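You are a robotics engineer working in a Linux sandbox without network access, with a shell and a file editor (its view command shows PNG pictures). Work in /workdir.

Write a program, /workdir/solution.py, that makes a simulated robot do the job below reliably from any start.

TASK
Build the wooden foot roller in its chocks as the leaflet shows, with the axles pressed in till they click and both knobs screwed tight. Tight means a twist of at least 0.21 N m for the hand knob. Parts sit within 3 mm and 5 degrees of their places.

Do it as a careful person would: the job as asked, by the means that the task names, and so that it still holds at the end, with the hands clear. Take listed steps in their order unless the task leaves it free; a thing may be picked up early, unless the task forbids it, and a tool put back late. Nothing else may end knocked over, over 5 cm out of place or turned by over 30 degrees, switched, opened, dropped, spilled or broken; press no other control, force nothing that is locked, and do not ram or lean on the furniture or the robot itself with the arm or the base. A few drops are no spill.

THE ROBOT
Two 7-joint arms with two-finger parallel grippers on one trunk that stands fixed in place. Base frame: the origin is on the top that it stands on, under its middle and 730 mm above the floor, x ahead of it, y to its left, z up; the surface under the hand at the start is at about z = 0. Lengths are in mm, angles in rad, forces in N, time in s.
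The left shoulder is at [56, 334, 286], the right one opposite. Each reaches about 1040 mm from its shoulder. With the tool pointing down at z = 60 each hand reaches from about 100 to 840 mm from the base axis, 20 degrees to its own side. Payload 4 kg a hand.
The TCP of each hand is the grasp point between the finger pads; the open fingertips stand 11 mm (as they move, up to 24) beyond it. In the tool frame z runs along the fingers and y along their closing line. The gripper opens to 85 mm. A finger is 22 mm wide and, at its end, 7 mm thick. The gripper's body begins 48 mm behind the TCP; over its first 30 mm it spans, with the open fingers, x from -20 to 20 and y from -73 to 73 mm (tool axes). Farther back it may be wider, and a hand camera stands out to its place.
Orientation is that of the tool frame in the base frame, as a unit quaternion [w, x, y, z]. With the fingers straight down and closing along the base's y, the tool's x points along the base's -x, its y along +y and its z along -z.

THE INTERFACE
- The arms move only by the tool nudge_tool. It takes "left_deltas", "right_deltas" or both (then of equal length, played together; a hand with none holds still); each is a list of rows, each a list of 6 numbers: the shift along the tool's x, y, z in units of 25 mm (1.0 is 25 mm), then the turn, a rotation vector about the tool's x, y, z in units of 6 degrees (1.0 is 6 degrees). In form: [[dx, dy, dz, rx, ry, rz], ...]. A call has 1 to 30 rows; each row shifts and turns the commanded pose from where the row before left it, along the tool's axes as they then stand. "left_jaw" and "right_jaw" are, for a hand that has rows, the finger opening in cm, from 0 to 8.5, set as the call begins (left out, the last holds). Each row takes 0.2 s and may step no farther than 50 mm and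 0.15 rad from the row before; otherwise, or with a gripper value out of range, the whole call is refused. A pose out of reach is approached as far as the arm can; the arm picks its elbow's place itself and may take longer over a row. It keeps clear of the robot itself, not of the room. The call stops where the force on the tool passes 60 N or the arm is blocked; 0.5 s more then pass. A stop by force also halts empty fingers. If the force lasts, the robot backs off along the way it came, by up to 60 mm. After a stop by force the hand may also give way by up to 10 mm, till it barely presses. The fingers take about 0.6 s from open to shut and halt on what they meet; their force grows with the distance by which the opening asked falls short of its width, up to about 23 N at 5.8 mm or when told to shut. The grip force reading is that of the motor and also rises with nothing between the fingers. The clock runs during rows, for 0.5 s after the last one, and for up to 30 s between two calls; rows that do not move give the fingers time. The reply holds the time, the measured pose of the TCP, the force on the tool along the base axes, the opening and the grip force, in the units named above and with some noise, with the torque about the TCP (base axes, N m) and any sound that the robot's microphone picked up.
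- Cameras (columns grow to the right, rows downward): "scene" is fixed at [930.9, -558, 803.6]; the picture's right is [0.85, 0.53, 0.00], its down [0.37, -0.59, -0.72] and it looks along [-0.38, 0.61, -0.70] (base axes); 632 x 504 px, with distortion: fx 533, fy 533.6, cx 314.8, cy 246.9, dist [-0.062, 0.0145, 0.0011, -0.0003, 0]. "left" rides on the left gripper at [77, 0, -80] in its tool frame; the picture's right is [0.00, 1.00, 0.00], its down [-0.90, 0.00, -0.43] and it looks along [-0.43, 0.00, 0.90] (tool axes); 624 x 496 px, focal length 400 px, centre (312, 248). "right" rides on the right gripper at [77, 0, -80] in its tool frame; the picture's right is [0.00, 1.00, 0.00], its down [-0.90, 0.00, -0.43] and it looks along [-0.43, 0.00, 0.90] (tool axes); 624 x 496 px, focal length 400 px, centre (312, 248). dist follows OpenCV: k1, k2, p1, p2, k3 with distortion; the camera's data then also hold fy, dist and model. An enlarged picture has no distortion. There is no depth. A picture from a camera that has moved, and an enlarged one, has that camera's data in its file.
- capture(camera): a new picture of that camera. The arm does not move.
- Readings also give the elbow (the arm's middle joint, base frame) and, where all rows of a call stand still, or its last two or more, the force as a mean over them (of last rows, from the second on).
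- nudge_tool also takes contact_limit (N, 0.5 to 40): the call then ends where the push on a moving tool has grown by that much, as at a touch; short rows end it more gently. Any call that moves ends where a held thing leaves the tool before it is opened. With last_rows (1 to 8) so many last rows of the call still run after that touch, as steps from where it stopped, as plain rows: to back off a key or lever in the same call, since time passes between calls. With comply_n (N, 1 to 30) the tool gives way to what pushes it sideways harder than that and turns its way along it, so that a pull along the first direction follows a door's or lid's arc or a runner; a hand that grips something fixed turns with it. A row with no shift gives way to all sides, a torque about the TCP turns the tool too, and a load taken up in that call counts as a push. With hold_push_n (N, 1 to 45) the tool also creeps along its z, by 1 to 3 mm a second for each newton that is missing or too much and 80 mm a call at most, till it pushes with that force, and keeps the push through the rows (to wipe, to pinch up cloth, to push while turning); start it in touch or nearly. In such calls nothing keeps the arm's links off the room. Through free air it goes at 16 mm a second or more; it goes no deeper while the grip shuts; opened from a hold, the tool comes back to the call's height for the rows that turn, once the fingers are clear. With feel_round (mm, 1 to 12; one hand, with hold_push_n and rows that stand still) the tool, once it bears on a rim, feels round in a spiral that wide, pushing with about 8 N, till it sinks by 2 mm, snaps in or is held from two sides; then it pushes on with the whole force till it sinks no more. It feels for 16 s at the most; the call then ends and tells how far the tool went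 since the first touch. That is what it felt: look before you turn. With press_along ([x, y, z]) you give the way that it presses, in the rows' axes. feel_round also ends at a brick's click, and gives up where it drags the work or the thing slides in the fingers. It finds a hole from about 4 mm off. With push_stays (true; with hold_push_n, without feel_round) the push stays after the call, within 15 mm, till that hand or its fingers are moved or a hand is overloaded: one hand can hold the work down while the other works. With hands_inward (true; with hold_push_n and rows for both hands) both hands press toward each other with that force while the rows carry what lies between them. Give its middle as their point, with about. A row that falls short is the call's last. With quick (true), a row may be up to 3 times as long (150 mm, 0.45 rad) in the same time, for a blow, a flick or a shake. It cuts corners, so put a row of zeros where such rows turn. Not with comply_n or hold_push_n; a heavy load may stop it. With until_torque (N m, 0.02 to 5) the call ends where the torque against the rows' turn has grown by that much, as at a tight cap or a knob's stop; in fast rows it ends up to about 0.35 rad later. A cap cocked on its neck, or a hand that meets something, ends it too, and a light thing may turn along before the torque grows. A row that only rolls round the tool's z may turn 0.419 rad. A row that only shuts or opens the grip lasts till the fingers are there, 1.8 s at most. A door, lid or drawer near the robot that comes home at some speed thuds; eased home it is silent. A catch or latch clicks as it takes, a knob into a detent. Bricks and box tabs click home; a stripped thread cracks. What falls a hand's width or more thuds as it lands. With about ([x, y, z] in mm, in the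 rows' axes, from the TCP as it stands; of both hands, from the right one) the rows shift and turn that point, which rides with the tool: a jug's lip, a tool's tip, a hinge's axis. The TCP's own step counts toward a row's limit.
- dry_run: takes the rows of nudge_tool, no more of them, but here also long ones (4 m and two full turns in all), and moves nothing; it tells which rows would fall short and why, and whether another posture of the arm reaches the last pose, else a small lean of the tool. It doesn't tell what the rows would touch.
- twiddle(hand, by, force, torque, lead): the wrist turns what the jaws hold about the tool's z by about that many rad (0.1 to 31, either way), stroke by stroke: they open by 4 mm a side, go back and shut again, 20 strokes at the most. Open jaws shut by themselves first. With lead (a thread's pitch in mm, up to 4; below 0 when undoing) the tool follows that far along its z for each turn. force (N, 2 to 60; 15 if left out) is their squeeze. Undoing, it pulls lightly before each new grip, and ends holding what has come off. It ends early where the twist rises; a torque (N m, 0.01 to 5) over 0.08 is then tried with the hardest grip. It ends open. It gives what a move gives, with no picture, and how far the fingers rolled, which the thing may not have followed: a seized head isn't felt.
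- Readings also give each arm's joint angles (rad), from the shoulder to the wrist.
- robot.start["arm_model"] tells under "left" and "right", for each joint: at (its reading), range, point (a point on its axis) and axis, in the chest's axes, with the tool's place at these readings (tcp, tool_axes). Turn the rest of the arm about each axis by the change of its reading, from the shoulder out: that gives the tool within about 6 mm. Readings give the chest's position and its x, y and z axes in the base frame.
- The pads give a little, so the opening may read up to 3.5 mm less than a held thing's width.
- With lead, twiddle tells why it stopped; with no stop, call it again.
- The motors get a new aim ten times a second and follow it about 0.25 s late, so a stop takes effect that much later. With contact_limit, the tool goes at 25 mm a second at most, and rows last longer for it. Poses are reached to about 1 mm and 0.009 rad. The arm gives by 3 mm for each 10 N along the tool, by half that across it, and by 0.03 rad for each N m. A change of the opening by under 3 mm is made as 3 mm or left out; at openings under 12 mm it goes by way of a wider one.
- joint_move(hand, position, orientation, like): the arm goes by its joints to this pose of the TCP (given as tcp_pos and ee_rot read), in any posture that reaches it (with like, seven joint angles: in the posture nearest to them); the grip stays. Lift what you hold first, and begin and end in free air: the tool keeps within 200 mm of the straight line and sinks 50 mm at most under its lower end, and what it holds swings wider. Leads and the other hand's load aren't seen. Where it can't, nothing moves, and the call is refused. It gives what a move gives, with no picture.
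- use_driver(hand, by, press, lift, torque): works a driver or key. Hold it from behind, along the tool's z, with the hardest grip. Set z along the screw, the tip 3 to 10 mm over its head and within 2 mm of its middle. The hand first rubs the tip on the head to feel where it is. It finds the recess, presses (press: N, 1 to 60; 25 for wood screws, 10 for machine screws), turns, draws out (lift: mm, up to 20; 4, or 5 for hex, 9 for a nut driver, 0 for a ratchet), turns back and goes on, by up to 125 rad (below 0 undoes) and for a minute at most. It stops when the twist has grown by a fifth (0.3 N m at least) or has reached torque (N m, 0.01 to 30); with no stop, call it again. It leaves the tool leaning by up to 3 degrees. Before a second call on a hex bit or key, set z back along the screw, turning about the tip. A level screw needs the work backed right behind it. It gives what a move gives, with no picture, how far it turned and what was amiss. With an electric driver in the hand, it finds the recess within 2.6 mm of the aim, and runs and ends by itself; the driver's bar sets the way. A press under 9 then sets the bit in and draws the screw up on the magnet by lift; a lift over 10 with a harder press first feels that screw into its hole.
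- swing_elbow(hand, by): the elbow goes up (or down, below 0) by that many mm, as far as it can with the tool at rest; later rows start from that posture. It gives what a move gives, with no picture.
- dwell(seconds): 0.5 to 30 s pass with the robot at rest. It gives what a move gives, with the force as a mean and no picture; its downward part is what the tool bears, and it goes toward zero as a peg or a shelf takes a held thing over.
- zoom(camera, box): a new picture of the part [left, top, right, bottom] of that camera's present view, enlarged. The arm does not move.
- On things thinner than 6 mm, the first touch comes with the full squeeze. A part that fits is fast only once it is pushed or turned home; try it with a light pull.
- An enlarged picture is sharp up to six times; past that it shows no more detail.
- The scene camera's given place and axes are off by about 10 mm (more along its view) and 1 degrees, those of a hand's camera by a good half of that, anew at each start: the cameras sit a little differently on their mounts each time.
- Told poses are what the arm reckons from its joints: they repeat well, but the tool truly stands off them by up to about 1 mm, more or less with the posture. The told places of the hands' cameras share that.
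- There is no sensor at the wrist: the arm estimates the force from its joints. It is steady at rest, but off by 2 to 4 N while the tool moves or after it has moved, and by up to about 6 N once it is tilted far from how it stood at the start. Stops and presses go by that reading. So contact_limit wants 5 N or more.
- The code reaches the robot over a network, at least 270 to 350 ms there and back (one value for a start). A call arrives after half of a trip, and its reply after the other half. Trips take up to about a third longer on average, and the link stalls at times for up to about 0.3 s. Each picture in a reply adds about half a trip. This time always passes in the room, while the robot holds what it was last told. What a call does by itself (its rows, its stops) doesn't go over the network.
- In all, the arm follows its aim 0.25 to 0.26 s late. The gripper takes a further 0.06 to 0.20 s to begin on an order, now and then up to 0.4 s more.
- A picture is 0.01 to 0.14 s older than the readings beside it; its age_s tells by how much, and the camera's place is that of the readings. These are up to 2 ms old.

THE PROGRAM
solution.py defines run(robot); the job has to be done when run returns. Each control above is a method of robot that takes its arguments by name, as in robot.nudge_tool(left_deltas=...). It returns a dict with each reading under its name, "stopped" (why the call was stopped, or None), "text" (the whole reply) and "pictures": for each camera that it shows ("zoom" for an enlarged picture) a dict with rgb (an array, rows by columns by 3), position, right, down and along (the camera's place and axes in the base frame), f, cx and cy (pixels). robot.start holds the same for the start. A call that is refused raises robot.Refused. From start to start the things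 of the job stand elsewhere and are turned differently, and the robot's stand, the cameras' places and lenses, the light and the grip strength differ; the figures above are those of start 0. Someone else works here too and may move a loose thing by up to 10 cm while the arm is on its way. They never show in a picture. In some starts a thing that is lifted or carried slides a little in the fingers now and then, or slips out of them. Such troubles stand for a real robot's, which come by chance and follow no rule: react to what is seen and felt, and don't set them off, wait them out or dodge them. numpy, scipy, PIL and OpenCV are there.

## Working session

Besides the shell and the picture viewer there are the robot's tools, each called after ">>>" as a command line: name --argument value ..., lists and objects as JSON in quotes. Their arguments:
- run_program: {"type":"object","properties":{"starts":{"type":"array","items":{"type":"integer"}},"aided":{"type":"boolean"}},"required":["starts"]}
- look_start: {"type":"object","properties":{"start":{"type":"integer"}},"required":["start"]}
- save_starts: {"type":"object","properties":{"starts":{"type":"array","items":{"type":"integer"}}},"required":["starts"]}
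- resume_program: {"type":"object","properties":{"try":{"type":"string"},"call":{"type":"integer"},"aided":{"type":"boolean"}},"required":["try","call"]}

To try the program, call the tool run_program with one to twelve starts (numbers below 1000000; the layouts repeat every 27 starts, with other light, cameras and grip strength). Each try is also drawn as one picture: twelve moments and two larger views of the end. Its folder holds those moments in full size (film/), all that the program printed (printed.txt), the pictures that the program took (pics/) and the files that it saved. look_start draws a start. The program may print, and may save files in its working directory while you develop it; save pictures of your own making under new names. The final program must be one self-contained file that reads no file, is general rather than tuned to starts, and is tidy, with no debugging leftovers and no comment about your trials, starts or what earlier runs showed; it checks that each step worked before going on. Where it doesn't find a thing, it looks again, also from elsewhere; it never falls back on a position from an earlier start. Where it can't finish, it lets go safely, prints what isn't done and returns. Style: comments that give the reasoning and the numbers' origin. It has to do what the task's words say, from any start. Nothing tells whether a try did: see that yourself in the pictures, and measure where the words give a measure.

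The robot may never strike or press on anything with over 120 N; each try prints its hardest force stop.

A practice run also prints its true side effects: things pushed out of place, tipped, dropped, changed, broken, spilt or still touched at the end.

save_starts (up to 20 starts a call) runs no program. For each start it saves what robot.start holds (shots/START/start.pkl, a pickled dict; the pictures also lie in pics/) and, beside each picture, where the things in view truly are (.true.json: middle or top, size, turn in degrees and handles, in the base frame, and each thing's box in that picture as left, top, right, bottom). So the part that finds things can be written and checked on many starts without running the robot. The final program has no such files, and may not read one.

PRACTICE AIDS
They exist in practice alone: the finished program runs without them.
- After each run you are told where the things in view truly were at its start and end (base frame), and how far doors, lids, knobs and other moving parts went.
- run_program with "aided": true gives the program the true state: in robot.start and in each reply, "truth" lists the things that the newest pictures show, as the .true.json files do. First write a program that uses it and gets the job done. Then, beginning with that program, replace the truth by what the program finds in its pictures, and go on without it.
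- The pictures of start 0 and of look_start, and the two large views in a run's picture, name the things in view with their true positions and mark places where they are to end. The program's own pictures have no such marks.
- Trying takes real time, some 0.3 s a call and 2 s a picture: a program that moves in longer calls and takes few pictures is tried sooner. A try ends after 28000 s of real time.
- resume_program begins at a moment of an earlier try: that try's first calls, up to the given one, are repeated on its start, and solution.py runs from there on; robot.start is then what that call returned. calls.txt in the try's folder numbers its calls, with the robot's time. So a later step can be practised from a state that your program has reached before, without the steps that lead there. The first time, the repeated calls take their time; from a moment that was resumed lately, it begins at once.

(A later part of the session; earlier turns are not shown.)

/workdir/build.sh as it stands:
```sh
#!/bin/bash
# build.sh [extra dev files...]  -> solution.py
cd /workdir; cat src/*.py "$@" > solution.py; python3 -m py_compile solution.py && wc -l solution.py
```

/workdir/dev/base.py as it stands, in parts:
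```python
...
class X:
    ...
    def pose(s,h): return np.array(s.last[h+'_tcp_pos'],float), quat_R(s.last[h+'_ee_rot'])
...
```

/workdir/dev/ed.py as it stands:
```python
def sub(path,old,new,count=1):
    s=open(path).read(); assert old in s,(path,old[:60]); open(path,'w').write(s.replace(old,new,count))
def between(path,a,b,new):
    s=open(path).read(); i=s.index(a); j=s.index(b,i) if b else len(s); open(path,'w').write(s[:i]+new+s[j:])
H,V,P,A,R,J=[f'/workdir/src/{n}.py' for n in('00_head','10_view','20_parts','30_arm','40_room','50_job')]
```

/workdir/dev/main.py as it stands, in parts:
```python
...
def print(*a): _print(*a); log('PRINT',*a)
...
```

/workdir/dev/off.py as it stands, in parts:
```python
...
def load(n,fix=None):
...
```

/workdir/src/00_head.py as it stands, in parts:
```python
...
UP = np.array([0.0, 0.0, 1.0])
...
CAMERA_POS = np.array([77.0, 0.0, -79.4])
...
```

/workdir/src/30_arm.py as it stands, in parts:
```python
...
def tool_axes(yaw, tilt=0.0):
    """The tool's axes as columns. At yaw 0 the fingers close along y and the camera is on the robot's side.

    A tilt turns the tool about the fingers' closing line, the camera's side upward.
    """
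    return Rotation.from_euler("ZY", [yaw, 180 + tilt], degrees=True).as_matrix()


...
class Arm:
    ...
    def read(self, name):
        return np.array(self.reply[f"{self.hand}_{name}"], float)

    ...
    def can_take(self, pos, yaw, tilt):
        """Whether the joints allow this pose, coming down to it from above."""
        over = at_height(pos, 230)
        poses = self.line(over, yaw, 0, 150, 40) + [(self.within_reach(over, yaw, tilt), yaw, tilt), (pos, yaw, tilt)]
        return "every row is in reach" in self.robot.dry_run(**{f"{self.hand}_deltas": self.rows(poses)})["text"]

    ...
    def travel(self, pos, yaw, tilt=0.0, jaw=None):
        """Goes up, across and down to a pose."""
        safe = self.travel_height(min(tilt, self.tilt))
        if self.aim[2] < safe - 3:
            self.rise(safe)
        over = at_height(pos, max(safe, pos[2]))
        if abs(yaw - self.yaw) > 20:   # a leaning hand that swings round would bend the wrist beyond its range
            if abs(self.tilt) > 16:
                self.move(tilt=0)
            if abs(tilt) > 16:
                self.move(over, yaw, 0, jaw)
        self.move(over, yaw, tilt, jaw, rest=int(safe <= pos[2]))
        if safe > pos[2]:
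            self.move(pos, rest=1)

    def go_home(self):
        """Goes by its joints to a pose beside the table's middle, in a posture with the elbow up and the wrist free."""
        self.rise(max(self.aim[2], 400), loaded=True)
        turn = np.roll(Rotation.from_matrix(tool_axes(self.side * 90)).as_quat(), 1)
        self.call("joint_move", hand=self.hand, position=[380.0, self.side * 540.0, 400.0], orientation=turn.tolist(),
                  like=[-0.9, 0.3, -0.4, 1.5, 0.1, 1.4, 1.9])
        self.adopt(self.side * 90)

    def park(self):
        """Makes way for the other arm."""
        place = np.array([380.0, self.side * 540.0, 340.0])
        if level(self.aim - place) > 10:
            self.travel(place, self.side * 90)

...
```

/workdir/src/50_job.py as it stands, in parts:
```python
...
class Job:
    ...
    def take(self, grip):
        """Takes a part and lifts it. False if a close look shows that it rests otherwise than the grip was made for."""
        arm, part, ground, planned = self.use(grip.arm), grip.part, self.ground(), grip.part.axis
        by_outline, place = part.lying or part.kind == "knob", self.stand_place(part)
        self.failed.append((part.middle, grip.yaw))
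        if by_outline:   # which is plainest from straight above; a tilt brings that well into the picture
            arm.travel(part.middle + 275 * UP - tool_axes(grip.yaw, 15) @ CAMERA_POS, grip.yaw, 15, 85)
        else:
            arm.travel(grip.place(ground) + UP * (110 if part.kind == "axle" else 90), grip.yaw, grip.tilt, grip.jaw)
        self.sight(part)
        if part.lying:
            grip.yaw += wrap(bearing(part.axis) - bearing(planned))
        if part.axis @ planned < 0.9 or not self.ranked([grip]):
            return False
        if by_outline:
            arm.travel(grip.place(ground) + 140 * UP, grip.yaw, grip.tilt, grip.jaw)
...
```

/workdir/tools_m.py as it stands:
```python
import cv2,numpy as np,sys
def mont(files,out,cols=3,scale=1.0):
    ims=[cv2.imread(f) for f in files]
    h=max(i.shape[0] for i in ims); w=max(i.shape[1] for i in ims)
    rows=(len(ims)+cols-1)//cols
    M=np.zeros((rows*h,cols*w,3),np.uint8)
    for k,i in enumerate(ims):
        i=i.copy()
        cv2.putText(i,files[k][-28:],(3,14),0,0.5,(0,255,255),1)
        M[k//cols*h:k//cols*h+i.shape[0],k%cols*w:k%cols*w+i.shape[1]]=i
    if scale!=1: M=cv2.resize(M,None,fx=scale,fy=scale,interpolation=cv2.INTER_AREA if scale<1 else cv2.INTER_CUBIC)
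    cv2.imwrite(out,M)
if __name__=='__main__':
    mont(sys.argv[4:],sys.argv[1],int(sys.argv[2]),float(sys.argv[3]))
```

```bash
cd /workdir && cat > tmp/j2.py <<'E'
import sys,glob,pickle,numpy as np
for run in sys.argv[1:]:
    out=[]
    for f in sorted(glob.glob(f'runs/{run}/v*.pkl')):
        d=pickle.load(open(f,'rb')); s=d['state']; h=d['hand']
        j=s.get(h+'_joint angles')
        if j and j[1]<0.05: out.append(f"{f[-8:-4]} {h[0]} {d['tag']} j{np.round(j,2).tolist()} tcp{np.round(s[h+'_tcp_pos']).tolist()} el{np.round(s[h+'_elbow']).tolist()}")
    print(run,len(out)); print('\n'.join(out[:8]))
E
python3 tmp/j2.py 032_start111 032_start127 032_start115; grep -n 'leant on' runs/032*/log.txt runs/032*/printed.txt | cut -c1-260 | head; cat src/40_room.py
```

```text
032_start111 1
v064 r sight j[-1.86, -0.3, -0.93, 2.43, -0.62, 0.83, 1.34] tcp[279.0, -429.0, 195.0] el[88.0, -205.0, 687.0]
032_start127 5
v072 l survey j[-0.45, -0.03, -0.27, 1.88, -0.01, 1.29, 1.75] tcp[344.0, 374.0, 311.0] el[45.0, 329.0, 706.0]
v073 l survey j[-0.26, -0.01, -0.47, 1.86, -0.01, 1.29, 1.36] tcp[345.0, 264.0, 310.0] el[50.0, 334.0, 707.0]
v082 r survey j[-0.63, 0.0, -0.3, 1.85, 0.0, 1.29, 1.89] tcp[344.0, -426.0, 309.0] el[57.0, -335.0, 707.0]
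v083 r survey j[-0.45, -0.03, -0.48, 1.88, -0.01, 1.29, 1.54] tcp[344.0, -315.0, 310.0] el[43.0, -329.0, 706.0]
v096 r sight j[-1.35, -0.36, -0.79, 2.48, -0.53, 0.74, 0.74] tcp[284.0, -372.0, 194.0] el[19.0, -182.0, 678.0]
032_start115 7
v063 r sight j[-1.38, -0.49, -0.83, 2.49, -0.63, 0.84, 0.8] tcp[279.0, -343.0, 193.0] el[14.0, -134.0, 655.0]
v064 r sight j[-2.57, -1.13, -1.74, 1.28, -1.1, 1.54, 2.24] tcp[624.0, -304.0, 135.0] el[376.0, -112.0, 459.0]
v065 r sight j[-2.45, -1.1, -1.72, 1.1, -1.08, 1.66, 1.96] tcp[633.0, -196.0, 184.0] el[342.0, -79.0, 472.0]
v066 r sight j[-2.39, -1.21, -1.81, 0.45, -1.2, 1.79, 1.27] tcp[632.0, 45.0, 184.0] el[339.0, -49.0, 430.0]
v067 r grip_top_rail j[-1.73, -0.92, -1.52, 1.45, -0.92, 1.68, 1.61] tcp[416.0, -21.0, 259.0] el[102.0, 5.0, 538.0]
v068 r grip_top_rail j[-1.79, -1.2, -1.76, 1.82, -1.24, 1.31, 1.88] tcp[415.0, -53.0, 37.0] el[133.0, 57.0, 434.0]
v071 r sight j[-1.96, -1.03, -1.8, 1.15, -1.25, 1.58, 1.49] tcp[500.0, 119.0, 203.0] el[187.0, 11.0, 497.0]
runs/032_start111/log.txt:404:693.8 r travel<put_down<g   -> [544.4, -415.7, 215.8] y110.2 F[0.3, -0.4, -1.1] gap 32.0 ['the right upper arm leant on something, up to 16 N']
runs/032_start111/log.txt:405:695.0 r travel<put_down<g   -> [545.4, -413.2, 199.0] y110.0 F[0.1, -0.2, -0.5] gap 32.0 ['the right upper arm leant on something, up to 36 N', 'hardest press of base, trunk or arm so far: 62 N', 'stops so far: 1', 'stopped in row
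runs/032_start111/log.txt:407:696.9 l set_jaw<release<let_go  {'left_jaw': 5.8} -> [378.5, 539.9, 340.3] y90.2 F[0.5, -1.5, 0.3] gap 58.3 ['the right upper arm leant on something, up to 19 N', 'hardest press of base, trunk or arm so far: 62 N', 'stops so far: 
runs/032_start111/log.txt:408:698.1 l rise<go_home<let_go   -> [377.7, 540.1, 400.6] y90.2 F[1.5, -0.1, 0.2] gap 58.3 ['the right upper arm leant on something, up to 18 N', 'hardest press of base, trunk or arm so far: 62 N', 'stops so far: 1']
runs/032_start111/log.txt:409:699.4 l go_home<let_go joint_move  -> [379.2, 541.1, 400.2] y90.2 F[1.2, -0.1, 0.9] gap 58.3 ['the right upper arm leant on something, up to 17 N', 'hardest press of base, trunk or arm so far: 62 N', 'stops so far: 1']
runs/032_start111/log.txt:410:702.5 r rise<travel<put_down   -> [545.2, -413.0, 213.6] y110.2 F[0.5, -0.7, -1.7] gap 32.0 ['the right upper arm leant on something, up to 24 N', 'hardest press of base, trunk or arm so far: 62 N', 'stops so far: 1']
runs/032_start111/log.txt:412:705.8 r travel<put_down<g   -> [616.1, -416.1, 72.7] y130.2 F[1.5, 0.3, -0.2] gap 32.0 ['the right upper arm leant on something, up to 24 N', 'hardest press of base, trunk or arm so far: 62 N', 'stops so far: 1']
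runs/032_start111/log.txt:413:707.6 r touches<put_down<g  {'contact_limit': 7.0} -> [619.7, -411.4, 64.5] y130.2 F[0.0, -1.3, -1.0] gap 32.0 ['the right upper arm leant on something, up to 42 N', 'hardest press of base, trunk or arm so far: 69 N', 'stops so fa
runs/032_start111/log.txt:415:710.3 r rise<travel<put_down   -> [618.9, -412.7, 211.4] y130.2 F[0.1, 0.0, -1.5] gap 32.0 ['the right upper arm leant on something, up to 30 N', 'hardest press of base, trunk or arm so far: 69 N', 'stops so far: 2']
runs/032_start111/log.txt:417:714.4 r travel<put_down<g   -> [617.4, -442.7, 89.9] y129.9 F[1.0, -0.5, -0.4] gap 32.0 ['the right upper arm leant on something, up to 29 N', 'hardest press of base, trunk or arm so far: 69 N', 'stops so far: 3', 'stopped in row 


# ---------------------------------------------------------------------------
# Room for the hand
# ---------------------------------------------------------------------------

@functools.lru_cache(maxsize=None)
def hand_balls(gap):
    """The hand's outside as balls (x, y, z, radius) in its tool frame, too close for an axle to pass between."""
    def slab(*spans):
        return list(itertools.product(*(np.linspace(a, b, int(np.ceil((b - a) / 7)) + 1) for a, b in spans)))

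    points = slab((-20, 20), (-38, 38), (-PALM, -PALM))
    points += slab((-53, 65), (-16, 16), (-78, -78)) + list(40 * unit(np.arange(0, 360, 10)) - [0, 0, 80])   # the body
    points += slab((65, 95), (-45, 45), (-78, -78)) + slab((95, 95), (-45, 45), (-110, -85))                 # the camera
    for corners in finger_hulls(gap):
        edges = corners.reshape(-1, 2, 3)
        for a, b in zip(edges, np.roll(edges, 1, 0)):
            for ends in np.linspace(a, b, int(np.linalg.norm(a[0] - b[0]) / 6) + 2):
                points += list(np.linspace(*ends, 5))
    wrist = [(0, 0, z, 46) for z in range(-125, -340, -20)]
    return np.r_[np.c_[points, np.zeros(len(points))], wrist]


def crowding(base, blocks, pos, yaw, tilt, jaw):
    """A cost for how near the hand comes to things in this pose, and so on its way down to it; infinite if too near.

    Behind the mat lie things that aren't surveyed (the leaflet stands there), so the hand had better stay over it.
    """
    balls = hand_balls(jaw)
    points, radii = pos + balls[:, :3] @ tool_axes(yaw, tilt).T, balls[:, 3]
    near = [block for block in blocks if block.beside(pos) < 125 + 4 * abs(tilt)]
    room = min([(points[:, 2] - radii)[balls[:, 2] < -45].min() - MAT_TOP]
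               + [(block.distance(points) - radii).min() for block in near])
    behind = (radii - base.local(points)[1]).max() - MAT_SIZE[1] / 2
    return np.inf if room < 3 or behind > 90 else 3 * max(15 - room, 0) + 0.3 * max(behind, 0)


def hidden(blocks, point, pos, yaw, tilt):
    """Whether something stands between a point and the camera of a hand in this pose."""
    line = np.linspace(point, pos + tool_axes(yaw, tilt) @ CAMERA_POS, 20)
    return any(block.distance(line).min() < 6 for block in blocks if block.top > point[2] and block.beside(point) < 100)


class Grip:
    """A way for an arm to take a part: the tool's yaw and tilt, and how far along its axis from its middle.

    `turn` is how far the tool then tilts on before it sets the part down; `flaw` adds to the grip's cost.
    """

    def __init__(self, arm, part, yaw, tilt, along, turn=0, flaw=0.0):
        self.arm, self.part, self.yaw, self.tilt, self.along, self.turn = arm, part, float(yaw), tilt, along, turn
        self.by_ends = part.lying and abs(part.axis @ unit(yaw)) < 0.5
        self.width = part.length if self.by_ends else 2 * part.radius
        # A lying part is measured less well than a bore, but an axle may lie where there is little room.
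        self.jaw = self.width + (16 if not part.lying else 12 if part.kind == "axle" else 22)
        self.sink = 2.5 if part.lying and part.kind == "axle" else 0.0   # so thin a thing needs the fingertips right down
        self.cost = self.flaw = flaw

    def place(self, ground):
        """The TCP's place, raised as far as the fingertips need to stay 3 mm off the ground; None if the pads then miss."""
        part, rot = self.part, tool_axes(self.yaw, self.tilt)
        handle = part.middle + self.along * part.axis
        if part.lying:
            handle[2] = ground.underside(part, self.along) + part.radius
        pos = handle - GRIP_DEPTH * rot[:, 2]
        sweep = np.linspace(-1, 1, 9) * (self.jaw / 2 + 7)
        tips = pos + np.array([(x, y, fingertip(self.width)) for x in (-11, 11) for y in sweep]) @ rot.T
        lift = max(0.0, (ground.height(tips, 2) - tips[:, 2]).max() + 3.2)
        # The pads must come about to the equator of a lying round side, and 10 mm down an upright one or an end face.
        limit = handle[2] + (part.radius - 10 if self.by_ends else part.radius / 3 - 3.5) if part.lying else part.top[2] - 10
        return pos + lift * UP if tips[:, 2].min() + lift - self.sink <= limit else None


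def yaws_at(arm, angle, period):
    """The yaws in the range of this arm's last joint that differ from an angle by whole periods."""
    return [yaw for yaw in angle + period * np.arange(-8, 9) if -15 < arm.side * yaw < 280]


def upright_grips(arm, part, tilts):
    """Grips on an upright part: with the whole length of the pads, so that it may slide a little, or with half of it.

    An axle is taken deeper still, just under the palm, which then presses it home.
    """
    depths = {"axle": [PALM + GRIP_DEPTH - 3], "knob": [13]}.get(part.kind, [28, 14])
    return [Grip(arm, part, yaw, tilt, part.length / 2 - depth, flaw=depths[0] - depth)
            for depth in depths for yaw in arm.side * np.arange(30, 271, 10) for tilt in tilts]


def turning_grips(arm, part):
    """Leaning grips that turn a part by 90 degrees; the camera or the wrist must clear the mat before and after.

    A lying part is stood up so, and a knob that is upside down is laid on its side.
    """
    grips = []
    for tilt in (45, 55, -30):
        if not part.lying:
            yaws = arm.side * np.arange(30, 271, 20)
        else:   # the end that the hand leans to comes up
            yaws = yaws_at(arm, bearing(part.axis) + 180 * (tilt < 0), 360 if part.kind in ONE_WAY_UP else 180)
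        # A knob is too short to be held by its middle: the corner of a leaning fingertip is 13.5 mm lower.
        along = 4.5 * (1 if part.lying else -1) if part.kind == "knob" else 0.0
        grips += [Grip(arm, part, yaw, tilt, along, -90 * np.sign(tilt)) for yaw in yaws]
    return grips


def pinches(arm, part, tilts):
    """Grips from above on a lying part: across it anywhere along its length, or by its end faces."""
    holds = [(0, along) for along in range(-50, 51, 10) if abs(along) <= part.length / 2 - 10] + [(90, 0)] * (part.length < 60)
    return [Grip(arm, part, yaw, tilt, along) for angle, along in holds for tilt in tilts
            for yaw in yaws_at(arm, bearing(part.axis) + angle, 180)]
```

```bash
cd /workdir && cp -r src tmp/src_v8 && cat > tmp/p.py <<'E'
from ed import *
sub(A,'''        """Whether the joints allow this pose, coming down to it from above."""
''','''        """Whether the joints allow this pose, coming down to it from above."""
        self.unwind()
''')
sub(A,'''        """Goes up, across and down to a pose."""
''','''        """Goes up, across and down to a pose."""
        self.unwind()
''')
sub(A,'''    def park(self):''','''    def unwind(self):
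        """Work close to the shoulder tips the upper arm back. Reaching out from there would swing the elbow low."""
        if self.read("joint angles")[1] < -0.15:
            self.go_home()

    def park(self):''')
sub(J,'''        if by_outline:   # which is plainest from straight above; a tilt brings that well into the picture
            arm.travel(part.middle + 275 * UP - tool_axes(grip.yaw, 15) @ CAMERA_POS, grip.yaw, 15, 85)
''','''        if by_outline:   # which is plainest from straight above; a tilt brings that well into the picture
            arm.travel(part.middle + 275 * UP - tool_axes(arm.side * 90, 15) @ CAMERA_POS, arm.side * 90, 15, 85)
''')
E
PYTHONPATH=dev python3 tmp/p.py; cat src/10_view.py | sed -n 1,281p
```

```text
# ---------------------------------------------------------------------------
# Pictures
# ---------------------------------------------------------------------------

def unit(degrees):
    """The level unit vector(s) at this bearing."""
    a = np.radians(degrees)
    return np.stack([np.cos(a), np.sin(a), np.zeros_like(a)], -1)


def bearing(v):
    return float(np.degrees(np.arctan2(v[1], v[0])))


def level(v):
    """The level length of a vector."""
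    return float(np.hypot(v[0], v[1]))


def at_height(p, z):
    return np.array([p[0], p[1], z], float)


def wrap(degrees, period=360.0):
    return (degrees + period / 2) % period - period / 2


def nearest_rotation(m):
    u, _, vt = np.linalg.svd(m)
    return u @ vt


class View:
    """One picture of a hand's camera, with the camera's corrected place."""

    def __init__(self, picture, tool_pos, gap, fix):
        self.rgb = np.asarray(picture["rgb"], np.float32)
        self.red = np.ascontiguousarray(self.rgb[..., 0])   # wood, paint and stain all reflect red best
        soft = cv2.GaussianBlur(self.rgb, (0, 0), 0.8) + 6.0
        self.green = np.log(soft[..., 1] / soft[..., 0])
        mat = soft[..., 1][self.green > GREEN]
        self.light = float(np.median(mat)) if mat.size > 2000 else 105.0   # the mat's green, as a yardstick for brightness
        self.told_rot = nearest_rotation(np.array([picture[k] for k in ("right", "down", "along")], float).T)
        self.told_pos = np.array(picture["position"], float)
        self.f = float(picture["f"])
        self.centre = np.array([picture["cx"], picture["cy"]], float)
        # The camera's axes are told ten times finer than the tool's quaternion, so the tool's come from them.
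        self.tool_rot = self.told_rot @ CAMERA_AXES.T
        self.tool_pos, self.gap = tool_pos, gap
        self.correct(fix)

    def correct(self, fix):
        """Applies the mount's error: a shift (mm) and a rotation vector (rad) in the camera's axes."""
        self.pos = self.told_pos + self.told_rot @ fix[:3]
        self.rot = self.told_rot @ Rotation.from_rotvec(fix[3:]).as_matrix()
        self._open = None

    def pixel(self, points):
        q = (np.asarray(points, float) - self.pos) @ self.rot
        return q[..., :2] / np.maximum(q[..., 2:], 1.0) * self.f + self.centre

    def ray(self, pixels):
        q = (np.asarray(pixels, float) - self.centre) / self.f
        return np.concatenate([q, np.ones_like(q[..., :1])], -1) @ self.rot.T

    def drop(self, point, z):
        """Where the line of sight through a point meets the height z."""
        d = np.asarray(point, float) - self.pos
        return self.pos + d * (z - self.pos[2]) / d[..., 2:]

    def sample(self, points, image):
        uv = self.pixel(points).astype(np.float32)
        grid = uv.reshape(-1, uv.shape[-2], 2) if uv.ndim > 1 else uv.reshape(1, 1, 2)
        out = cv2.remap(image, grid, None, cv2.INTER_LINEAR, borderMode=cv2.BORDER_CONSTANT)
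        return out.reshape(uv.shape[:-1] + image.shape[2:])

    def sees(self, points):
        """Whether points fall in the picture and clear of the hand's own fingers."""
        if self._open is None:
            mask = np.ones(self.red.shape, np.uint8)
            for corners in finger_hulls(self.gap):
                uv = self.pixel(self.tool_pos + corners @ self.tool_rot.T)
                cv2.fillConvexPoly(mask, cv2.convexHull(np.clip(uv, -1e4, 1e4).astype(np.int32)), 0)
            self._open = cv2.erode(mask, np.ones((7, 7), np.uint8)).astype(np.float32)
        return self.sample(points, self._open) > 0.99

    def mm_per_pixel(self, point):
        return float(np.linalg.norm(point - self.pos)) / self.f

    def plan(self, z, step=1.0, reach=480.0):
        """The points of a level grid at the height z that covers what the picture shows near the camera."""
        h, w = self.red.shape
        rays = self.ray([[0, 0], [w, 0], [w, h], [0, h]])
        rays[:, 2] = np.minimum(rays[:, 2], -0.05)
        xy = (rays * (z - self.pos[2]) / rays[:, 2:])[:, :2].clip(-reach, reach) + self.pos[:2]
        x, y = np.meshgrid(*(np.arange(a, b + step, step) for a, b in zip(xy.min(0), xy.max(0))), indexing="ij")
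        return np.dstack([x, y, np.full_like(x, z)])


def patch(centre, half, step=1.0):
    """The points of a level square grid round a point."""
    x, y = np.meshgrid(*[np.arange(-half, half + step, step)] * 2, indexing="ij")
    return np.dstack([x, y, 0 * x]) + centre


def peaks(score, least, apart):
    """The indices of a map's local maxima over a threshold, best first."""
    top = (score >= least) & (score >= ndimage.maximum_filter(score, apart))
    return sorted(zip(*np.nonzero(top)), key=lambda ij: -score[ij])


def small_spots(view, grid, least=0.25, pale=False):
    """The points of a 1 mm grid where something the size of a bore is darker (or paler) than all round it, best first."""
    shade = -np.log(view.sample(grid, view.rgb)[..., 2] + 8.0) if pale else np.log(view.sample(grid, view.red) + 8.0)
    inside = cv2.GaussianBlur(shade, (0, 0), 1.6)
    outside = cv2.GaussianBlur(shade, (0, 0), 1.2)
    ring = np.stack([np.roll(outside, np.rint(7 * u[:2]).astype(int), (0, 1)) for u in unit(np.arange(0, 360, 30))])
    # The second darkest of twelve places on the ring counts, so that a rod may cross it.
    score = (np.partition(ring, 1, axis=0)[1] - inside) * view.sees(grid)
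    return [grid[ij] for ij in peaks(score, least, 7)]


def fit_circle(view, centre, radius, slack=2.0):
    """Fits a level circle to the edge round a dark spot.

    Gives its middle, its radius and the share of the rim that lies on it within half a pixel or 0.3 mm.
    """
    spokes = unit(np.arange(0, 360, 7.5))
    middle = np.array(centre, float)
    pixel = view.mm_per_pixel(middle)
    tolerance = max(0.3, 0.5 * pixel)
    fitted = radius
    for reach in (slack, 0.6 * slack, 0.4 * slack):
        steps = np.arange(max(radius - reach - 1, 0.2), radius + reach + 1, 0.05)
        profile = view.sample(middle + spokes[:, None] * steps[:, None], view.red)
        slope = ndimage.gaussian_filter1d(profile, 12 * pixel + 2, axis=1, order=1, mode="nearest")
        slope[:, np.abs(steps - radius) > reach + 0.3] = -np.inf
        edge = steps[slope.argmax(1)]
        terms = np.c_[spokes[:, :2], np.ones(len(spokes))]
        weight = np.ones(len(spokes))
        for _ in range(8):
            fit = np.linalg.lstsq(terms * weight[:, None], edge * weight, rcond=None)[0]
            miss = edge - terms @ fit
            weight = 1 / (1 + (miss / tolerance) ** 2)
        middle[:2] += fit[:2]
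        fitted = fit[2]
    return middle, float(fitted), float(np.mean(np.abs(miss) < tolerance))


# ---------------------------------------------------------------------------
# The rails, by their holes
# ---------------------------------------------------------------------------

class Rail:
    """The place of a rail or of the axles' stand: the middle of its top face and the bearing of its length."""

    def __init__(self, middle, angle):
        self.middle = np.array(middle, float)
        self.angle = 90 + wrap(angle - 90, 180)   # a rail is the same both ways round; its length points left

    def point(self, along, ahead=0.0, z=None):
        p = self.middle + along * unit(self.angle) + ahead * unit(self.angle - 90)
        return p if z is None else at_height(p, z)

    def local(self, points):
        """Gives (along, ahead) of points."""
        d = np.asarray(points) - self.middle
        return d @ unit(self.angle), d @ unit(self.angle - 90)

    def covers(self, points, size, margin=0.0):
        along, ahead = self.local(points)
        return (np.abs(along) < size[0] / 2 + margin) & (np.abs(ahead) < size[1] / 2 + margin)

    def corners(self, size, low, high):
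        return np.array([self.point(s * size[0] / 2, t * size[1] / 2, z) for s in (-1, 1) for t in (-1, 1) for z in (low, high)])

    @staticmethod
    def through(places, points):
        """The rail whose holes at these places along it lie nearest to the points."""
        slope, middle = np.polyfit(places, np.array(points), 1)
        way = unit(bearing(slope))
        return Rail(np.mean(points, 0) - np.mean(places) * way, bearing(slope))


def measure_hole(view, guess, radius, slack=2.0):
    """The middle of a hole of this radius in wood near the guess, or None."""
    if not view.sees(guess + (radius + 2) * unit(np.arange(0, 360, 45))).all():
        return None
    middle, fitted, share = fit_circle(view, guess, radius, slack)
    ring = view.sample(middle + (radius + 2) * unit(np.arange(0, 360, 30)), view.red)
    core = view.sample(middle + 0.4 * radius * unit(np.arange(0, 360, 60)), view.red)
    good = share > 0.85 and abs(fitted - radius) < 0.8 and core.mean() < 0.6 * np.median(ring)
    return middle if good else None


def hole_rows(view, z, radius):
    """Rows of holes 40 mm apart at the height z, each as a list of (whole pitches from its first, middle)."""
    holes = [measure_hole(view, spot, radius) for spot in small_spots(view, view.plan(z))]
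    holes = np.array([h for h in holes if h is not None]).reshape(-1, 3)
    rows = {}
    for a, b in itertools.combinations(holes, 2):
        if abs(level(b - a) - PITCH) > 1.6:
            continue
        way = (b - a) / level(b - a)
        along, aside = (holes - a) @ way, np.cross(holes - a, way)[:, 2]
        count = np.rint(along / level(b - a))
        # The allowance grows with the distance, and takes in the outer holes' 2 mm wider pitch.
        on = (np.abs(aside) < 1 + 0.02 * np.abs(along)) & (np.abs(along - count * level(b - a)) < 2.5 + 0.02 * np.abs(along))
        members = np.nonzero(on & (np.abs(count) < 7))[0]
        members = members[np.argsort(count[members])]
        rows[frozenset(members)] = [(int(count[i] - count[members[0]]), holes[i]) for i in members]
    return sorted(rows.values(), key=len, reverse=True)


def find_base_rail(view):
    """The rail in the chocks: just five holes in a row, and the chocks' wood beside all its four corners."""
    for row in hole_rows(view, RAIL_TOP, BASE_HOLE_RADIUS):
        if [n for n, _ in row] == [0, 1, 2, 3, 4]:
            rail = Rail.through(AXLE_PLACES, [p for _, p in row])
            corners = np.array([rail.point(s, t, 22) for s in (-137, 137) for t in (-29, 29)])
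            if view.sees(corners).all() and (view.sample(corners, view.green) < GREEN / 2).all():
                return rail
    return None


def find_top_rail(view, z=RAIL_TOP):
    """The loose rail: seven holes in a row, of which the outer ones and three more must show."""
    for row in hole_rows(view, z, TOP_HOLE_RADIUS):
        if len(row) >= 5 and row[-1][0] == 6:
            return Rail.through([TOP_PLACES[n] for n, _ in row], [p for _, p in row])
    return None


def holes_near(view, rail, places, radius):
    """A rail's holes that show within half a pitch of where they are expected, by their places along it."""
    found = {}
    for place in places:
        for spot in small_spots(view, patch(rail.point(place), 27)):
            middle = measure_hole(view, spot, radius) if level(spot - rail.point(place)) < 19 else None
            if middle is not None:
                found[place] = middle
    return found


def empty_holes(view, stand, places):
    """Those of the stand's holes that show empty.

    The dark foot of an axle may pass for a hole, but its shaft darkens the wood round it by a quarter or more.
    """
    rings = {place: view.sample(hole + 7.5 * unit(np.arange(0, 360, 15)), view.red)
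             for place, hole in holes_near(view, stand, places, STAND_HOLE_RADIUS).items()}
    return [place for place, ring in rings.items() if ring.min() > 0.83 * np.median(ring)]


def adjust_camera(views, rail, fix):
    """Solves for the camera's mounting error and the base rail's place together (a bundle adjustment).

    Gives the error, the rail, how many views showed three holes or more, and the misfit in pixels.
    """
    sightings = []
    for view in views:
        view.correct(fix)
        holes = holes_near(view, rail, AXLE_PLACES, BASE_HOLE_RADIUS)
        if len(holes) >= 3:
            sightings.append((view, list(holes), view.pixel(np.array(list(holes.values())))))
    if not sightings:
        return fix, rail, 0, np.inf

    def misfit(x):
        guess = Rail([x[6], x[7], RAIL_TOP], x[8])
        parts = [x[:3] / 25, x[3:6] / 0.045]   # a weak pull to the told mount: five times its stated error per pixel
        for view, places, pixels in sightings:
            view.correct(x[:6])
            parts.append((view.pixel(np.array([guess.point(s) for s in places])) - pixels).ravel())
        return np.concatenate(parts)

    x = least_squares(misfit, np.r_[fix, rail.middle[:2], rail.angle], loss="soft_l1", f_scale=0.4, x_scale="jac").x
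    error = float(np.sqrt(np.mean(misfit(x)[6:] ** 2)))
    return x[:6], Rail([x[6], x[7], RAIL_TOP], x[8]), len(sightings), error
```

```bash
cd /workdir && ./build.sh dev/log.py dev/main.py && (python3 dev/mock.py 3 1 0.02 0.004 | tail -5) ; python3 dev/mock.py 19 2 0.02 0.0 | tail -4; python3 tools_m.py tmp/o.png 2 1 shots/24/pics/000_scene.png shots/24/pics/000_left.png shots/24/pics/000_right.png shots/3/pics/000_scene.png; ls runs | tail -40 | tr '\n' ' '
```

```text
1831 solution.py
  take right studded yaw -181 tilt -30 turn 90 along 0.0  cost 54
  put studded [-353.   17.] 25 [0. 0. 1.]
  put knob [272. -83.] 14 [0. 0. 1.]
The foot roller is built.
471 calls /tmp/tmp06nmdi69
  take right waisted yaw -186 tilt -30 turn 90 along 0.0  cost 57
  put waisted [-353.   17.] 25 [0. 0. 1.]
The foot roller is built.
521 calls /tmp/tmpn4nrmmzc
021_start64 022_start65 023_start65 024_start46 024_start66 024_start67 024_start68 024_start69 024_start70 024_start71 024_start72 025_start55 025_start56 025_start58 025_start62 025_start69 025_start75 025_start77 025_start80 026_start51 027_start51 028_start51 029_start103 029_start106 029_start81 029_start84 029_start86 029_start87 029_start88 029_start92 030_start103 031_start103 032_start111 032_start115 032_start117 032_start119 032_start122 032_start127 032_start128 032_start133 
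```

View /workdir/tmp/o.png

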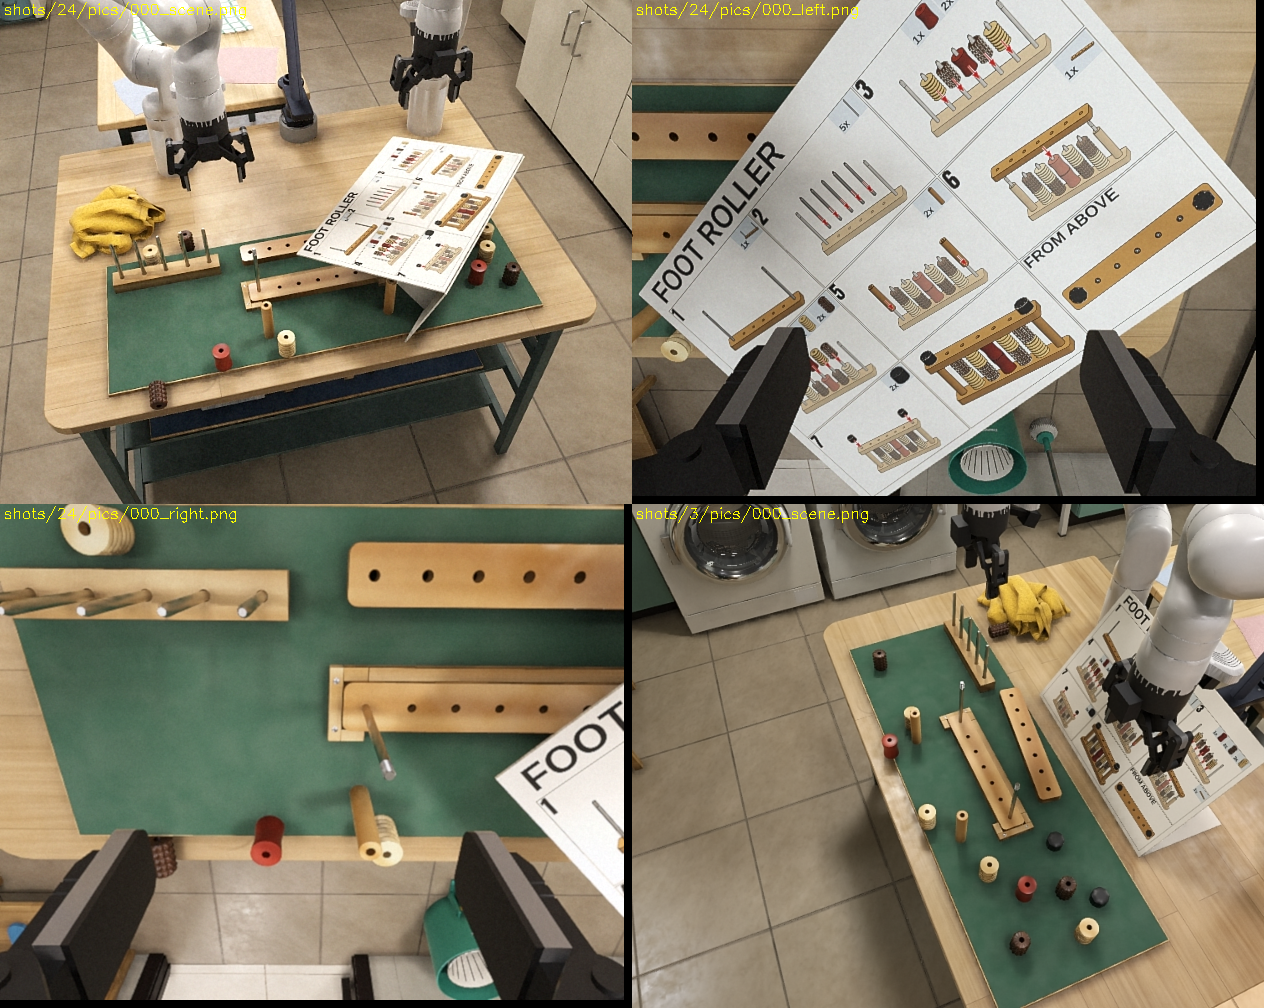

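>>> run_program --starts '[111,127,115,140,141]' --aided true

```text
start 111: the program ran to its end; ended at 1309 s after 477 calls; force stops 0; side effects: none; picture: runs/033_start111/film.png
truly, at the start (base frame, mm): ribbed roller middle [679.0, -8.0, 35.0], turned 95.0 degrees; studded roller middle [504.0, 211.0, 35.0], turned 95.0 degrees; waisted roller middle [570.0, 186.0, 35.0], turned 140.0 degrees; studded roller middle [638.0, -422.0, 35.0], turned -154.0 degrees; ribbed roller middle [508.0, 290.0, 35.0], turned 170.0 degrees; studded roller middle [333.0, -430.0, 15.0], turned -91.0 degrees; ribbed roller middle [627.0, -236.0, 35.0], turned -95.0 degrees; waisted roller middle [692.0, -186.0, 35.0], turned -53.0 degrees; ribbed roller middle [615.0, 129.0, 35.0], turned -7.0 degrees; studded roller middle [620.0, 266.0, 35.0], turned -100.0 degrees; spacer middle [633.0, -195.0, 59.0], turned 90.0 degrees; spacer middle [633.0, 45.0, 59.0], turned 90.0 degrees; side rail with holes middle [418.0, -102.0, 20.0], turned 82.0 degrees; axle middle [438.0, -465.0, 76.0], turned 90.0 degrees; axle middle [438.0, -420.0, 76.0], turned 90.0 degrees; axle middle [438.0, -375.0, 76.0], turned 90.0 degrees
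truly, at the end (base frame, mm): ribbed roller middle [533.0, 5.0, 51.0], turned 92.0 degrees; studded roller middle [534.0, 5.0, 97.0], turned 74.0 degrees; waisted roller middle [534.0, -75.0, 97.0], turned 140.0 degrees; studded roller middle [533.0, -114.0, 51.0], turned -155.0 degrees; ribbed roller middle [534.0, -35.0, 97.0], turned 169.0 degrees; studded roller middle [533.0, -155.0, 97.0], turned -161.0 degrees; ribbed roller middle [533.0, -155.0, 51.0], turned 89.0 degrees; waisted roller middle [533.0, -75.0, 51.0], turned -6.0 degrees; ribbed roller middle [534.0, -115.0, 97.0], turned -7.0 degrees; studded roller middle [534.0, -35.0, 51.0], turned -92.0 degrees; spacer middle [533.0, -197.0, 75.0], turned 90.0 degrees; spacer middle [533.0, 47.0, 75.0], turned 90.0 degrees; side rail with holes middle [533.0, -76.0, 130.0], turned 90.0 degrees; hand knob middle [533.0, -197.0, 150.0], turned -22.0 degrees; hand knob middle [533.0, 47.0, 150.0], turned 79.0 degrees; small yellow t-shirt middle [243.0, -479.0, 28.0], its own corners (two of the hem, then the upper outer ends) [[306.0, -497.0, 2.0], [277.0, -410.0, 2.0], [247.0, -383.0, 1.0], [287.0, -561.0, 1.0]], the middle of its top edge [143.0, -458.0, 2.0], 20% lying open
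The foot roller is built.

start 127: the program ran to its end; ended at 1456 s after 559 calls; force stops 0; side effects: none; picture: runs/033_start127/film.png
truly, at the start (base frame, mm): ribbed roller middle [608.0, -22.0, 35.0], turned 80.0 degrees; studded roller middle [605.0, 317.0, 35.0], turned 156.0 degrees; waisted roller middle [545.0, 182.0, 35.0], turned -168.0 degrees; studded roller middle [680.0, -216.0, 35.0], turned -90.0 degrees; ribbed roller middle [446.0, 234.0, 35.0], turned -21.0 degrees; studded roller middle [627.0, -387.0, 35.0], turned -173.0 degrees; ribbed roller middle [678.0, -318.0, 35.0], turned 75.0 degrees; waisted roller middle [334.0, -380.0, 15.0], turned 84.0 degrees; ribbed roller middle [618.0, 240.0, 35.0], turned 99.0 degrees; studded roller middle [553.0, 265.0, 35.0], turned 90.0 degrees; spacer middle [633.0, -145.0, 59.0], turned 90.0 degrees; spacer middle [633.0, 95.0, 59.0], turned 90.0 degrees; side rail with holes middle [423.0, -25.0, 20.0], turned 90.0 degrees; axle middle [438.0, -415.0, 76.0], turned 90.0 degrees; axle middle [438.0, -370.0, 76.0], turned 90.0 degrees; axle middle [438.0, -325.0, 76.0], turned 90.0 degrees
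truly, at the end (base frame, mm): ribbed roller middle [533.0, 54.0, 51.0], turned 136.0 degrees; studded roller middle [533.0, 15.0, 51.0], turned 164.0 degrees; waisted roller middle [533.0, -26.0, 51.0], turned -123.0 degrees; studded roller middle [533.0, -105.0, 97.0], turned -91.0 degrees; ribbed roller middle [533.0, -65.0, 97.0], turned -20.0 degrees; studded roller middle [533.0, -65.0, 51.0], turned -167.0 degrees; ribbed roller middle [533.0, -105.0, 51.0], turned 73.0 degrees; waisted roller middle [533.0, -26.0, 97.0], turned -128.0 degrees; ribbed roller middle [533.0, 15.0, 97.0], turned 98.0 degrees; studded roller middle [533.0, 54.0, 97.0], turned 69.0 degrees; spacer middle [532.0, -148.0, 75.0], turned 90.0 degrees; spacer middle [533.0, 96.0, 75.0], turned 90.0 degrees; side rail with holes middle [533.0, -25.0, 130.0], turned 90.0 degrees; hand knob middle [533.0, -147.0, 150.0], turned -126.0 degrees; hand knob middle [534.0, 97.0, 150.0], turned -153.0 degrees; small yellow t-shirt middle [243.0, -429.0, 28.0], its own corners (two of the hem, then the upper outer ends) [[306.0, -447.0, 2.0], [277.0, -360.0, 2.0], [247.0, -333.0, 1.0], [287.0, -511.0, 1.0]], the middle of its top edge [143.0, -408.0, 2.0], 20% lying open
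Setback: the hand met something on its way down to a part.
The foot roller is built.

start 115: the program ran to its end; ended at 1381 s after 491 calls; force stops 0; side effects: none; picture: runs/033_start115/film.png
truly, at the start (base frame, mm): ribbed roller middle [332.0, -352.0, 15.0], turned -96.0 degrees; studded roller middle [460.0, 128.0, 35.0], turned 172.0 degrees; waisted roller middle [553.0, 307.0, 35.0], turned -42.0 degrees; studded roller middle [448.0, -231.0, 35.0], turned 47.0 degrees; ribbed roller middle [575.0, 198.0, 35.0], turned 115.0 degrees; studded roller middle [597.0, -128.0, 35.0], turned 104.0 degrees; ribbed roller middle [564.0, -357.0, 35.0], turned -20.0 degrees; waisted roller middle [390.0, -287.0, 35.0], turned -64.0 degrees; ribbed roller middle [628.0, 145.0, 35.0], turned 90.0 degrees; studded roller middle [457.0, 242.0, 35.0], turned -7.0 degrees; spacer middle [633.0, -195.0, 59.0], turned 90.0 degrees; spacer middle [633.0, 45.0, 59.0], turned 90.0 degrees; side rail with holes middle [415.0, -52.0, 20.0], turned 86.0 degrees; axle middle [438.0, -465.0, 76.0], turned 90.0 degrees; axle middle [438.0, -420.0, 76.0], turned 90.0 degrees; axle middle [438.0, -375.0, 76.0], turned 90.0 degrees
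truly, at the end (base frame, mm): ribbed roller middle [533.0, -116.0, 97.0], turned -23.0 degrees; studded roller middle [533.0, -35.0, 51.0], turned 163.0 degrees; waisted roller middle [533.0, -76.0, 97.0], turned -3.0 degrees; studded roller middle [533.0, -115.0, 51.0], turned 56.0 degrees; ribbed roller middle [534.0, 4.0, 51.0], turned 121.0 degrees; studded roller middle [533.0, -156.0, 97.0], turned 23.0 degrees; ribbed roller middle [533.0, -156.0, 51.0], turned -17.0 degrees; waisted roller middle [533.0, -75.0, 51.0], turned 16.0 degrees; ribbed roller middle [534.0, -35.0, 97.0], turned 90.0 degrees; studded roller middle [534.0, 5.0, 97.0], turned -7.0 degrees; spacer middle [533.0, -198.0, 75.0], turned 90.0 degrees; spacer middle [534.0, 46.0, 75.0], turned 90.0 degrees; side rail with holes middle [533.0, -75.0, 130.0], turned 90.0 degrees; hand knob middle [533.0, -197.0, 150.0], turned 138.0 degrees; hand knob middle [533.0, 47.0, 150.0], turned -167.0 degrees; small yellow t-shirt middle [243.0, -479.0, 28.0], its own corners (two of the hem, then the upper outer ends) [[306.0, -497.0, 2.0], [277.0, -410.0, 2.0], [247.0, -383.0, 1.0], [287.0, -561.0, 1.0]], the middle of its top edge [143.0, -458.0, 2.0], 20% lying open
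The foot roller is built.

start 140: the program crashed; ended at 707 s after 340 calls; force stops 0; side effects: fr roller11 is still touched; picture: runs/033_start140/film.png
truly, at the start (base frame, mm): ribbed roller middle [574.0, -257.0, 35.0], turned 19.0 degrees; studded roller middle [481.0, 136.0, 35.0], turned 164.0 degrees; waisted roller middle [580.0, 277.0, 35.0], turned -70.0 degrees; studded roller middle [641.0, -338.0, 35.0], turned -154.0 degrees; ribbed roller middle [414.0, 216.0, 35.0], turned 80.0 degrees; studded roller middle [624.0, -36.0, 35.0], turned -145.0 degrees; ribbed roller middle [293.0, -393.0, 15.0], turned 83.0 degrees; waisted roller middle [434.0, -357.0, 35.0], turned -104.0 degrees; ribbed roller middle [482.0, 264.0, 35.0], turned -82.0 degrees; studded roller middle [581.0, 180.0, 35.0], turned 162.0 degrees; spacer middle [583.0, -195.0, 59.0], turned 90.0 degrees; spacer middle [583.0, 45.0, 59.0], turned 90.0 degrees; side rail with holes middle [373.0, -75.0, 20.0], turned 90.0 degrees; axle middle [388.0, -465.0, 76.0], turned 90.0 degrees; axle middle [388.0, -420.0, 76.0], turned 90.0 degrees; axle middle [388.0, -375.0, 76.0], turned 90.0 degrees
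truly, at the end (base frame, mm): ribbed roller middle [483.0, -155.0, 51.0], turned 17.0 degrees; studded roller middle [484.0, -155.0, 97.0], turned -147.0 degrees; waisted roller middle [483.0, -75.0, 97.0], turned -70.0 degrees; studded roller middle [484.0, -115.0, 51.0], turned -168.0 degrees; ribbed roller middle [483.0, -34.0, 97.0], turned 81.0 degrees; studded roller middle [483.0, -35.0, 51.0], turned -146.0 degrees; ribbed roller middle [293.0, -393.0, 385.0], turned 84.0 degrees; waisted roller middle [483.0, -74.0, 51.0], turned -22.0 degrees; ribbed roller middle [482.0, 5.0, 51.0], turned -95.0 degrees; studded roller middle [483.0, 5.0, 97.0], turned 162.0 degrees; spacer middle [583.0, -195.0, 59.0], turned 90.0 degrees; spacer middle [583.0, 45.0, 59.0], turned 90.0 degrees; side rail with holes middle [373.0, -75.0, 20.0], turned 90.0 degrees; axle middle [483.0, -155.0, 76.0], turned 90.0 degrees; axle middle [483.0, -115.0, 76.0], turned 90.0 degrees; axle middle [483.0, -75.0, 76.0], turned 90.0 degrees
_call(self,control,**k); L=self.reply; h=self.hand
    ~~~~~^^^^^^^^^^^^^^^^^^
  File "solution.py", line 895, in call
    self.reply = getattr(self.robot, control)(**arguments)
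                 ~~~~~~~~~~~~~~~~~~~~~~~~~~~~^^^^^^^^^^^^^
  File "solution.py", line 1781, in g
    r=f(**k)
           ~~~~~~~~~~~~^^
Refused: it found no way there; nothing moved

During handling of the above exception, another exception occurred:

Traceback (most recent call last):
  File "solution.py", line 1831, in run
    _run(_Rob(robot))
    ~~~~^^^^^^^^^^^^^
  File "solution.py", line 1755, in run
    job.let_go()
    ~~~~~~~~~~^^
  File "solution.py", line 1247, in let_go
    self.put_down([arm])
    ~~~~~~~~~~~~~^^^^^^^
  File "solution.py", line 1811, in g
    r=f(self,*a,**k); log('##',name,show(self,r,*a)); return r
  File "solution.py", line 1460, in put_down
    if arm.can_take(pos, yaw, load.tilt) and (not part.lying or self.righting_grips(part)):
       ~~~~~~~~~~~~^^^^^^^^^^^^^^^^^^^^^
  File "solution.py", line 941, in can_take
    self.unwind()
    ~~~~~~~~~~~^^
  File "solution.py", line 1015, in unwind
    self.go_home()
    ~~~~~~~~~~~~^^
  File "solution.py", line 1008, in go_home
    self.call("joint_move", hand=self.hand, position=[380.0, self.side * 540.0, 400.0], orientation=turn.tolist(),
    ~~~~~~~~~^^^^^^^^^^^^^^^^^^^^^^^^^^^^^^^^^^^^^^^^^^^^^^^^^^^^^^^^^^^^^^^^^^^^^^^^^^^^^^^^^^^^^^^^^^^^^^^^^^^^^
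  File "solution.py", line 1768, in _c
    _call(self,control,**k); L=self.reply; h=self.hand
    ~~~~~^^^^^^^^^^^^^^^^^^
  File "solution.py", line 895, in call
    self.reply = getattr(self.robot, control)(**arguments)
                 ~~~~~~~~~~~~~~~~~~~~~~~~~~~~^^^^^^^^^^^^^
  File "solution.py", line 1781, in g
    r=f(**k)
Refused: it found no way there; nothing moved

start 141: the program ran to its end; ended at 2414 s after 1421 calls; force stops 0; side effects: none; picture: runs/033_start141/film.png
truly, at the start (base frame, mm): ribbed roller middle [381.0, -264.0, 35.0], turned 101.0 degrees; studded roller middle [611.0, 178.0, 35.0], turned -169.0 degrees; waisted roller middle [515.0, 154.0, 35.0], turned 131.0 degrees; studded roller middle [511.0, -436.0, 35.0], turned -75.0 degrees; ribbed roller middle [501.0, 290.0, 35.0], turned -109.0 degrees; studded roller middle [588.0, -393.0, 35.0], turned -59.0 degrees; ribbed roller middle [335.0, -276.0, 15.0], turned -96.0 degrees; waisted roller middle [570.0, -281.0, 35.0], turned 27.0 degrees; ribbed roller middle [615.0, 313.0, 35.0], turned 17.0 degrees; studded roller middle [605.0, 124.0, 35.0], turned 70.0 degrees; spacer middle [633.0, -195.0, 59.0], turned 90.0 degrees; spacer middle [633.0, 45.0, 59.0], turned 90.0 degrees; side rail with holes middle [445.0, -45.0, 20.0], turned -92.0 degrees; axle middle [438.0, -465.0, 76.0], turned 90.0 degrees; axle middle [438.0, -420.0, 76.0], turned 90.0 degrees; axle middle [438.0, -375.0, 76.0], turned 90.0 degrees
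truly, at the end (base frame, mm): ribbed roller middle [533.0, -155.0, 51.0], turned 21.0 degrees; studded roller middle [533.0, -35.0, 51.0], turned -158.0 degrees; waisted roller middle [532.0, -75.0, 97.0], turned 161.0 degrees; studded roller middle [533.0, -115.0, 51.0], turned -79.0 degrees; ribbed roller middle [533.0, -35.0, 97.0], turned -109.0 degrees; studded roller middle [533.0, -154.0, 97.0], turned -58.0 degrees; ribbed roller middle [533.0, -115.0, 97.0], turned 52.0 degrees; waisted roller middle [533.0, -75.0, 51.0], turned 49.0 degrees; ribbed roller middle [533.0, 5.0, 51.0], turned 19.0 degrees; studded roller middle [533.0, 5.0, 97.0], turned 70.0 degrees; spacer middle [533.0, -196.0, 75.0], turned 90.0 degrees; spacer middle [532.0, 47.0, 75.0], turned 90.0 degrees; side rail with holes middle [533.0, -74.0, 130.0], turned -90.0 degrees; hand knob middle [555.0, 231.0, 24.0], turned 106.0 degrees; hand knob middle [446.0, 284.0, 24.0], turned -29.0 degrees; small yellow t-shirt middle [243.0, -479.0, 28.0], its own corners (two of the hem, then the upper outer ends) [[306.0, -497.0, 2.0], [277.0, -410.0, 2.0], [247.0, -383.0, 1.0], [287.0, -561.0, 1.0]], the middle of its top edge [143.0, -458.0, 2.0], 20% lying open
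Setback: the knob part is not where it was seen.
Setback: parts are missing: 2 knob.
Setback: parts are missing: 2 knob.
Setback: parts are missing: 2 knob.
Setback: the knob part is not where it was seen.
Setback: the knob part is not where it was seen.
Setback: parts are missing: 2 knob.
Setback: the knob part is not where it was seen.
Setback: the knob part is not where it was seen.
Setback: the knob part is not where it was seen.
Setback: the knob part is not where it was seen.
Setback: the knob part is not where it was seen.
Setback: the knob part is not where it was seen.
Setback: parts are missing: 2 knob.
Setback: parts are missing: 2 knob.
Not finished, as fifteen tries in a row have fitted nothing. Not done: knobs.
```

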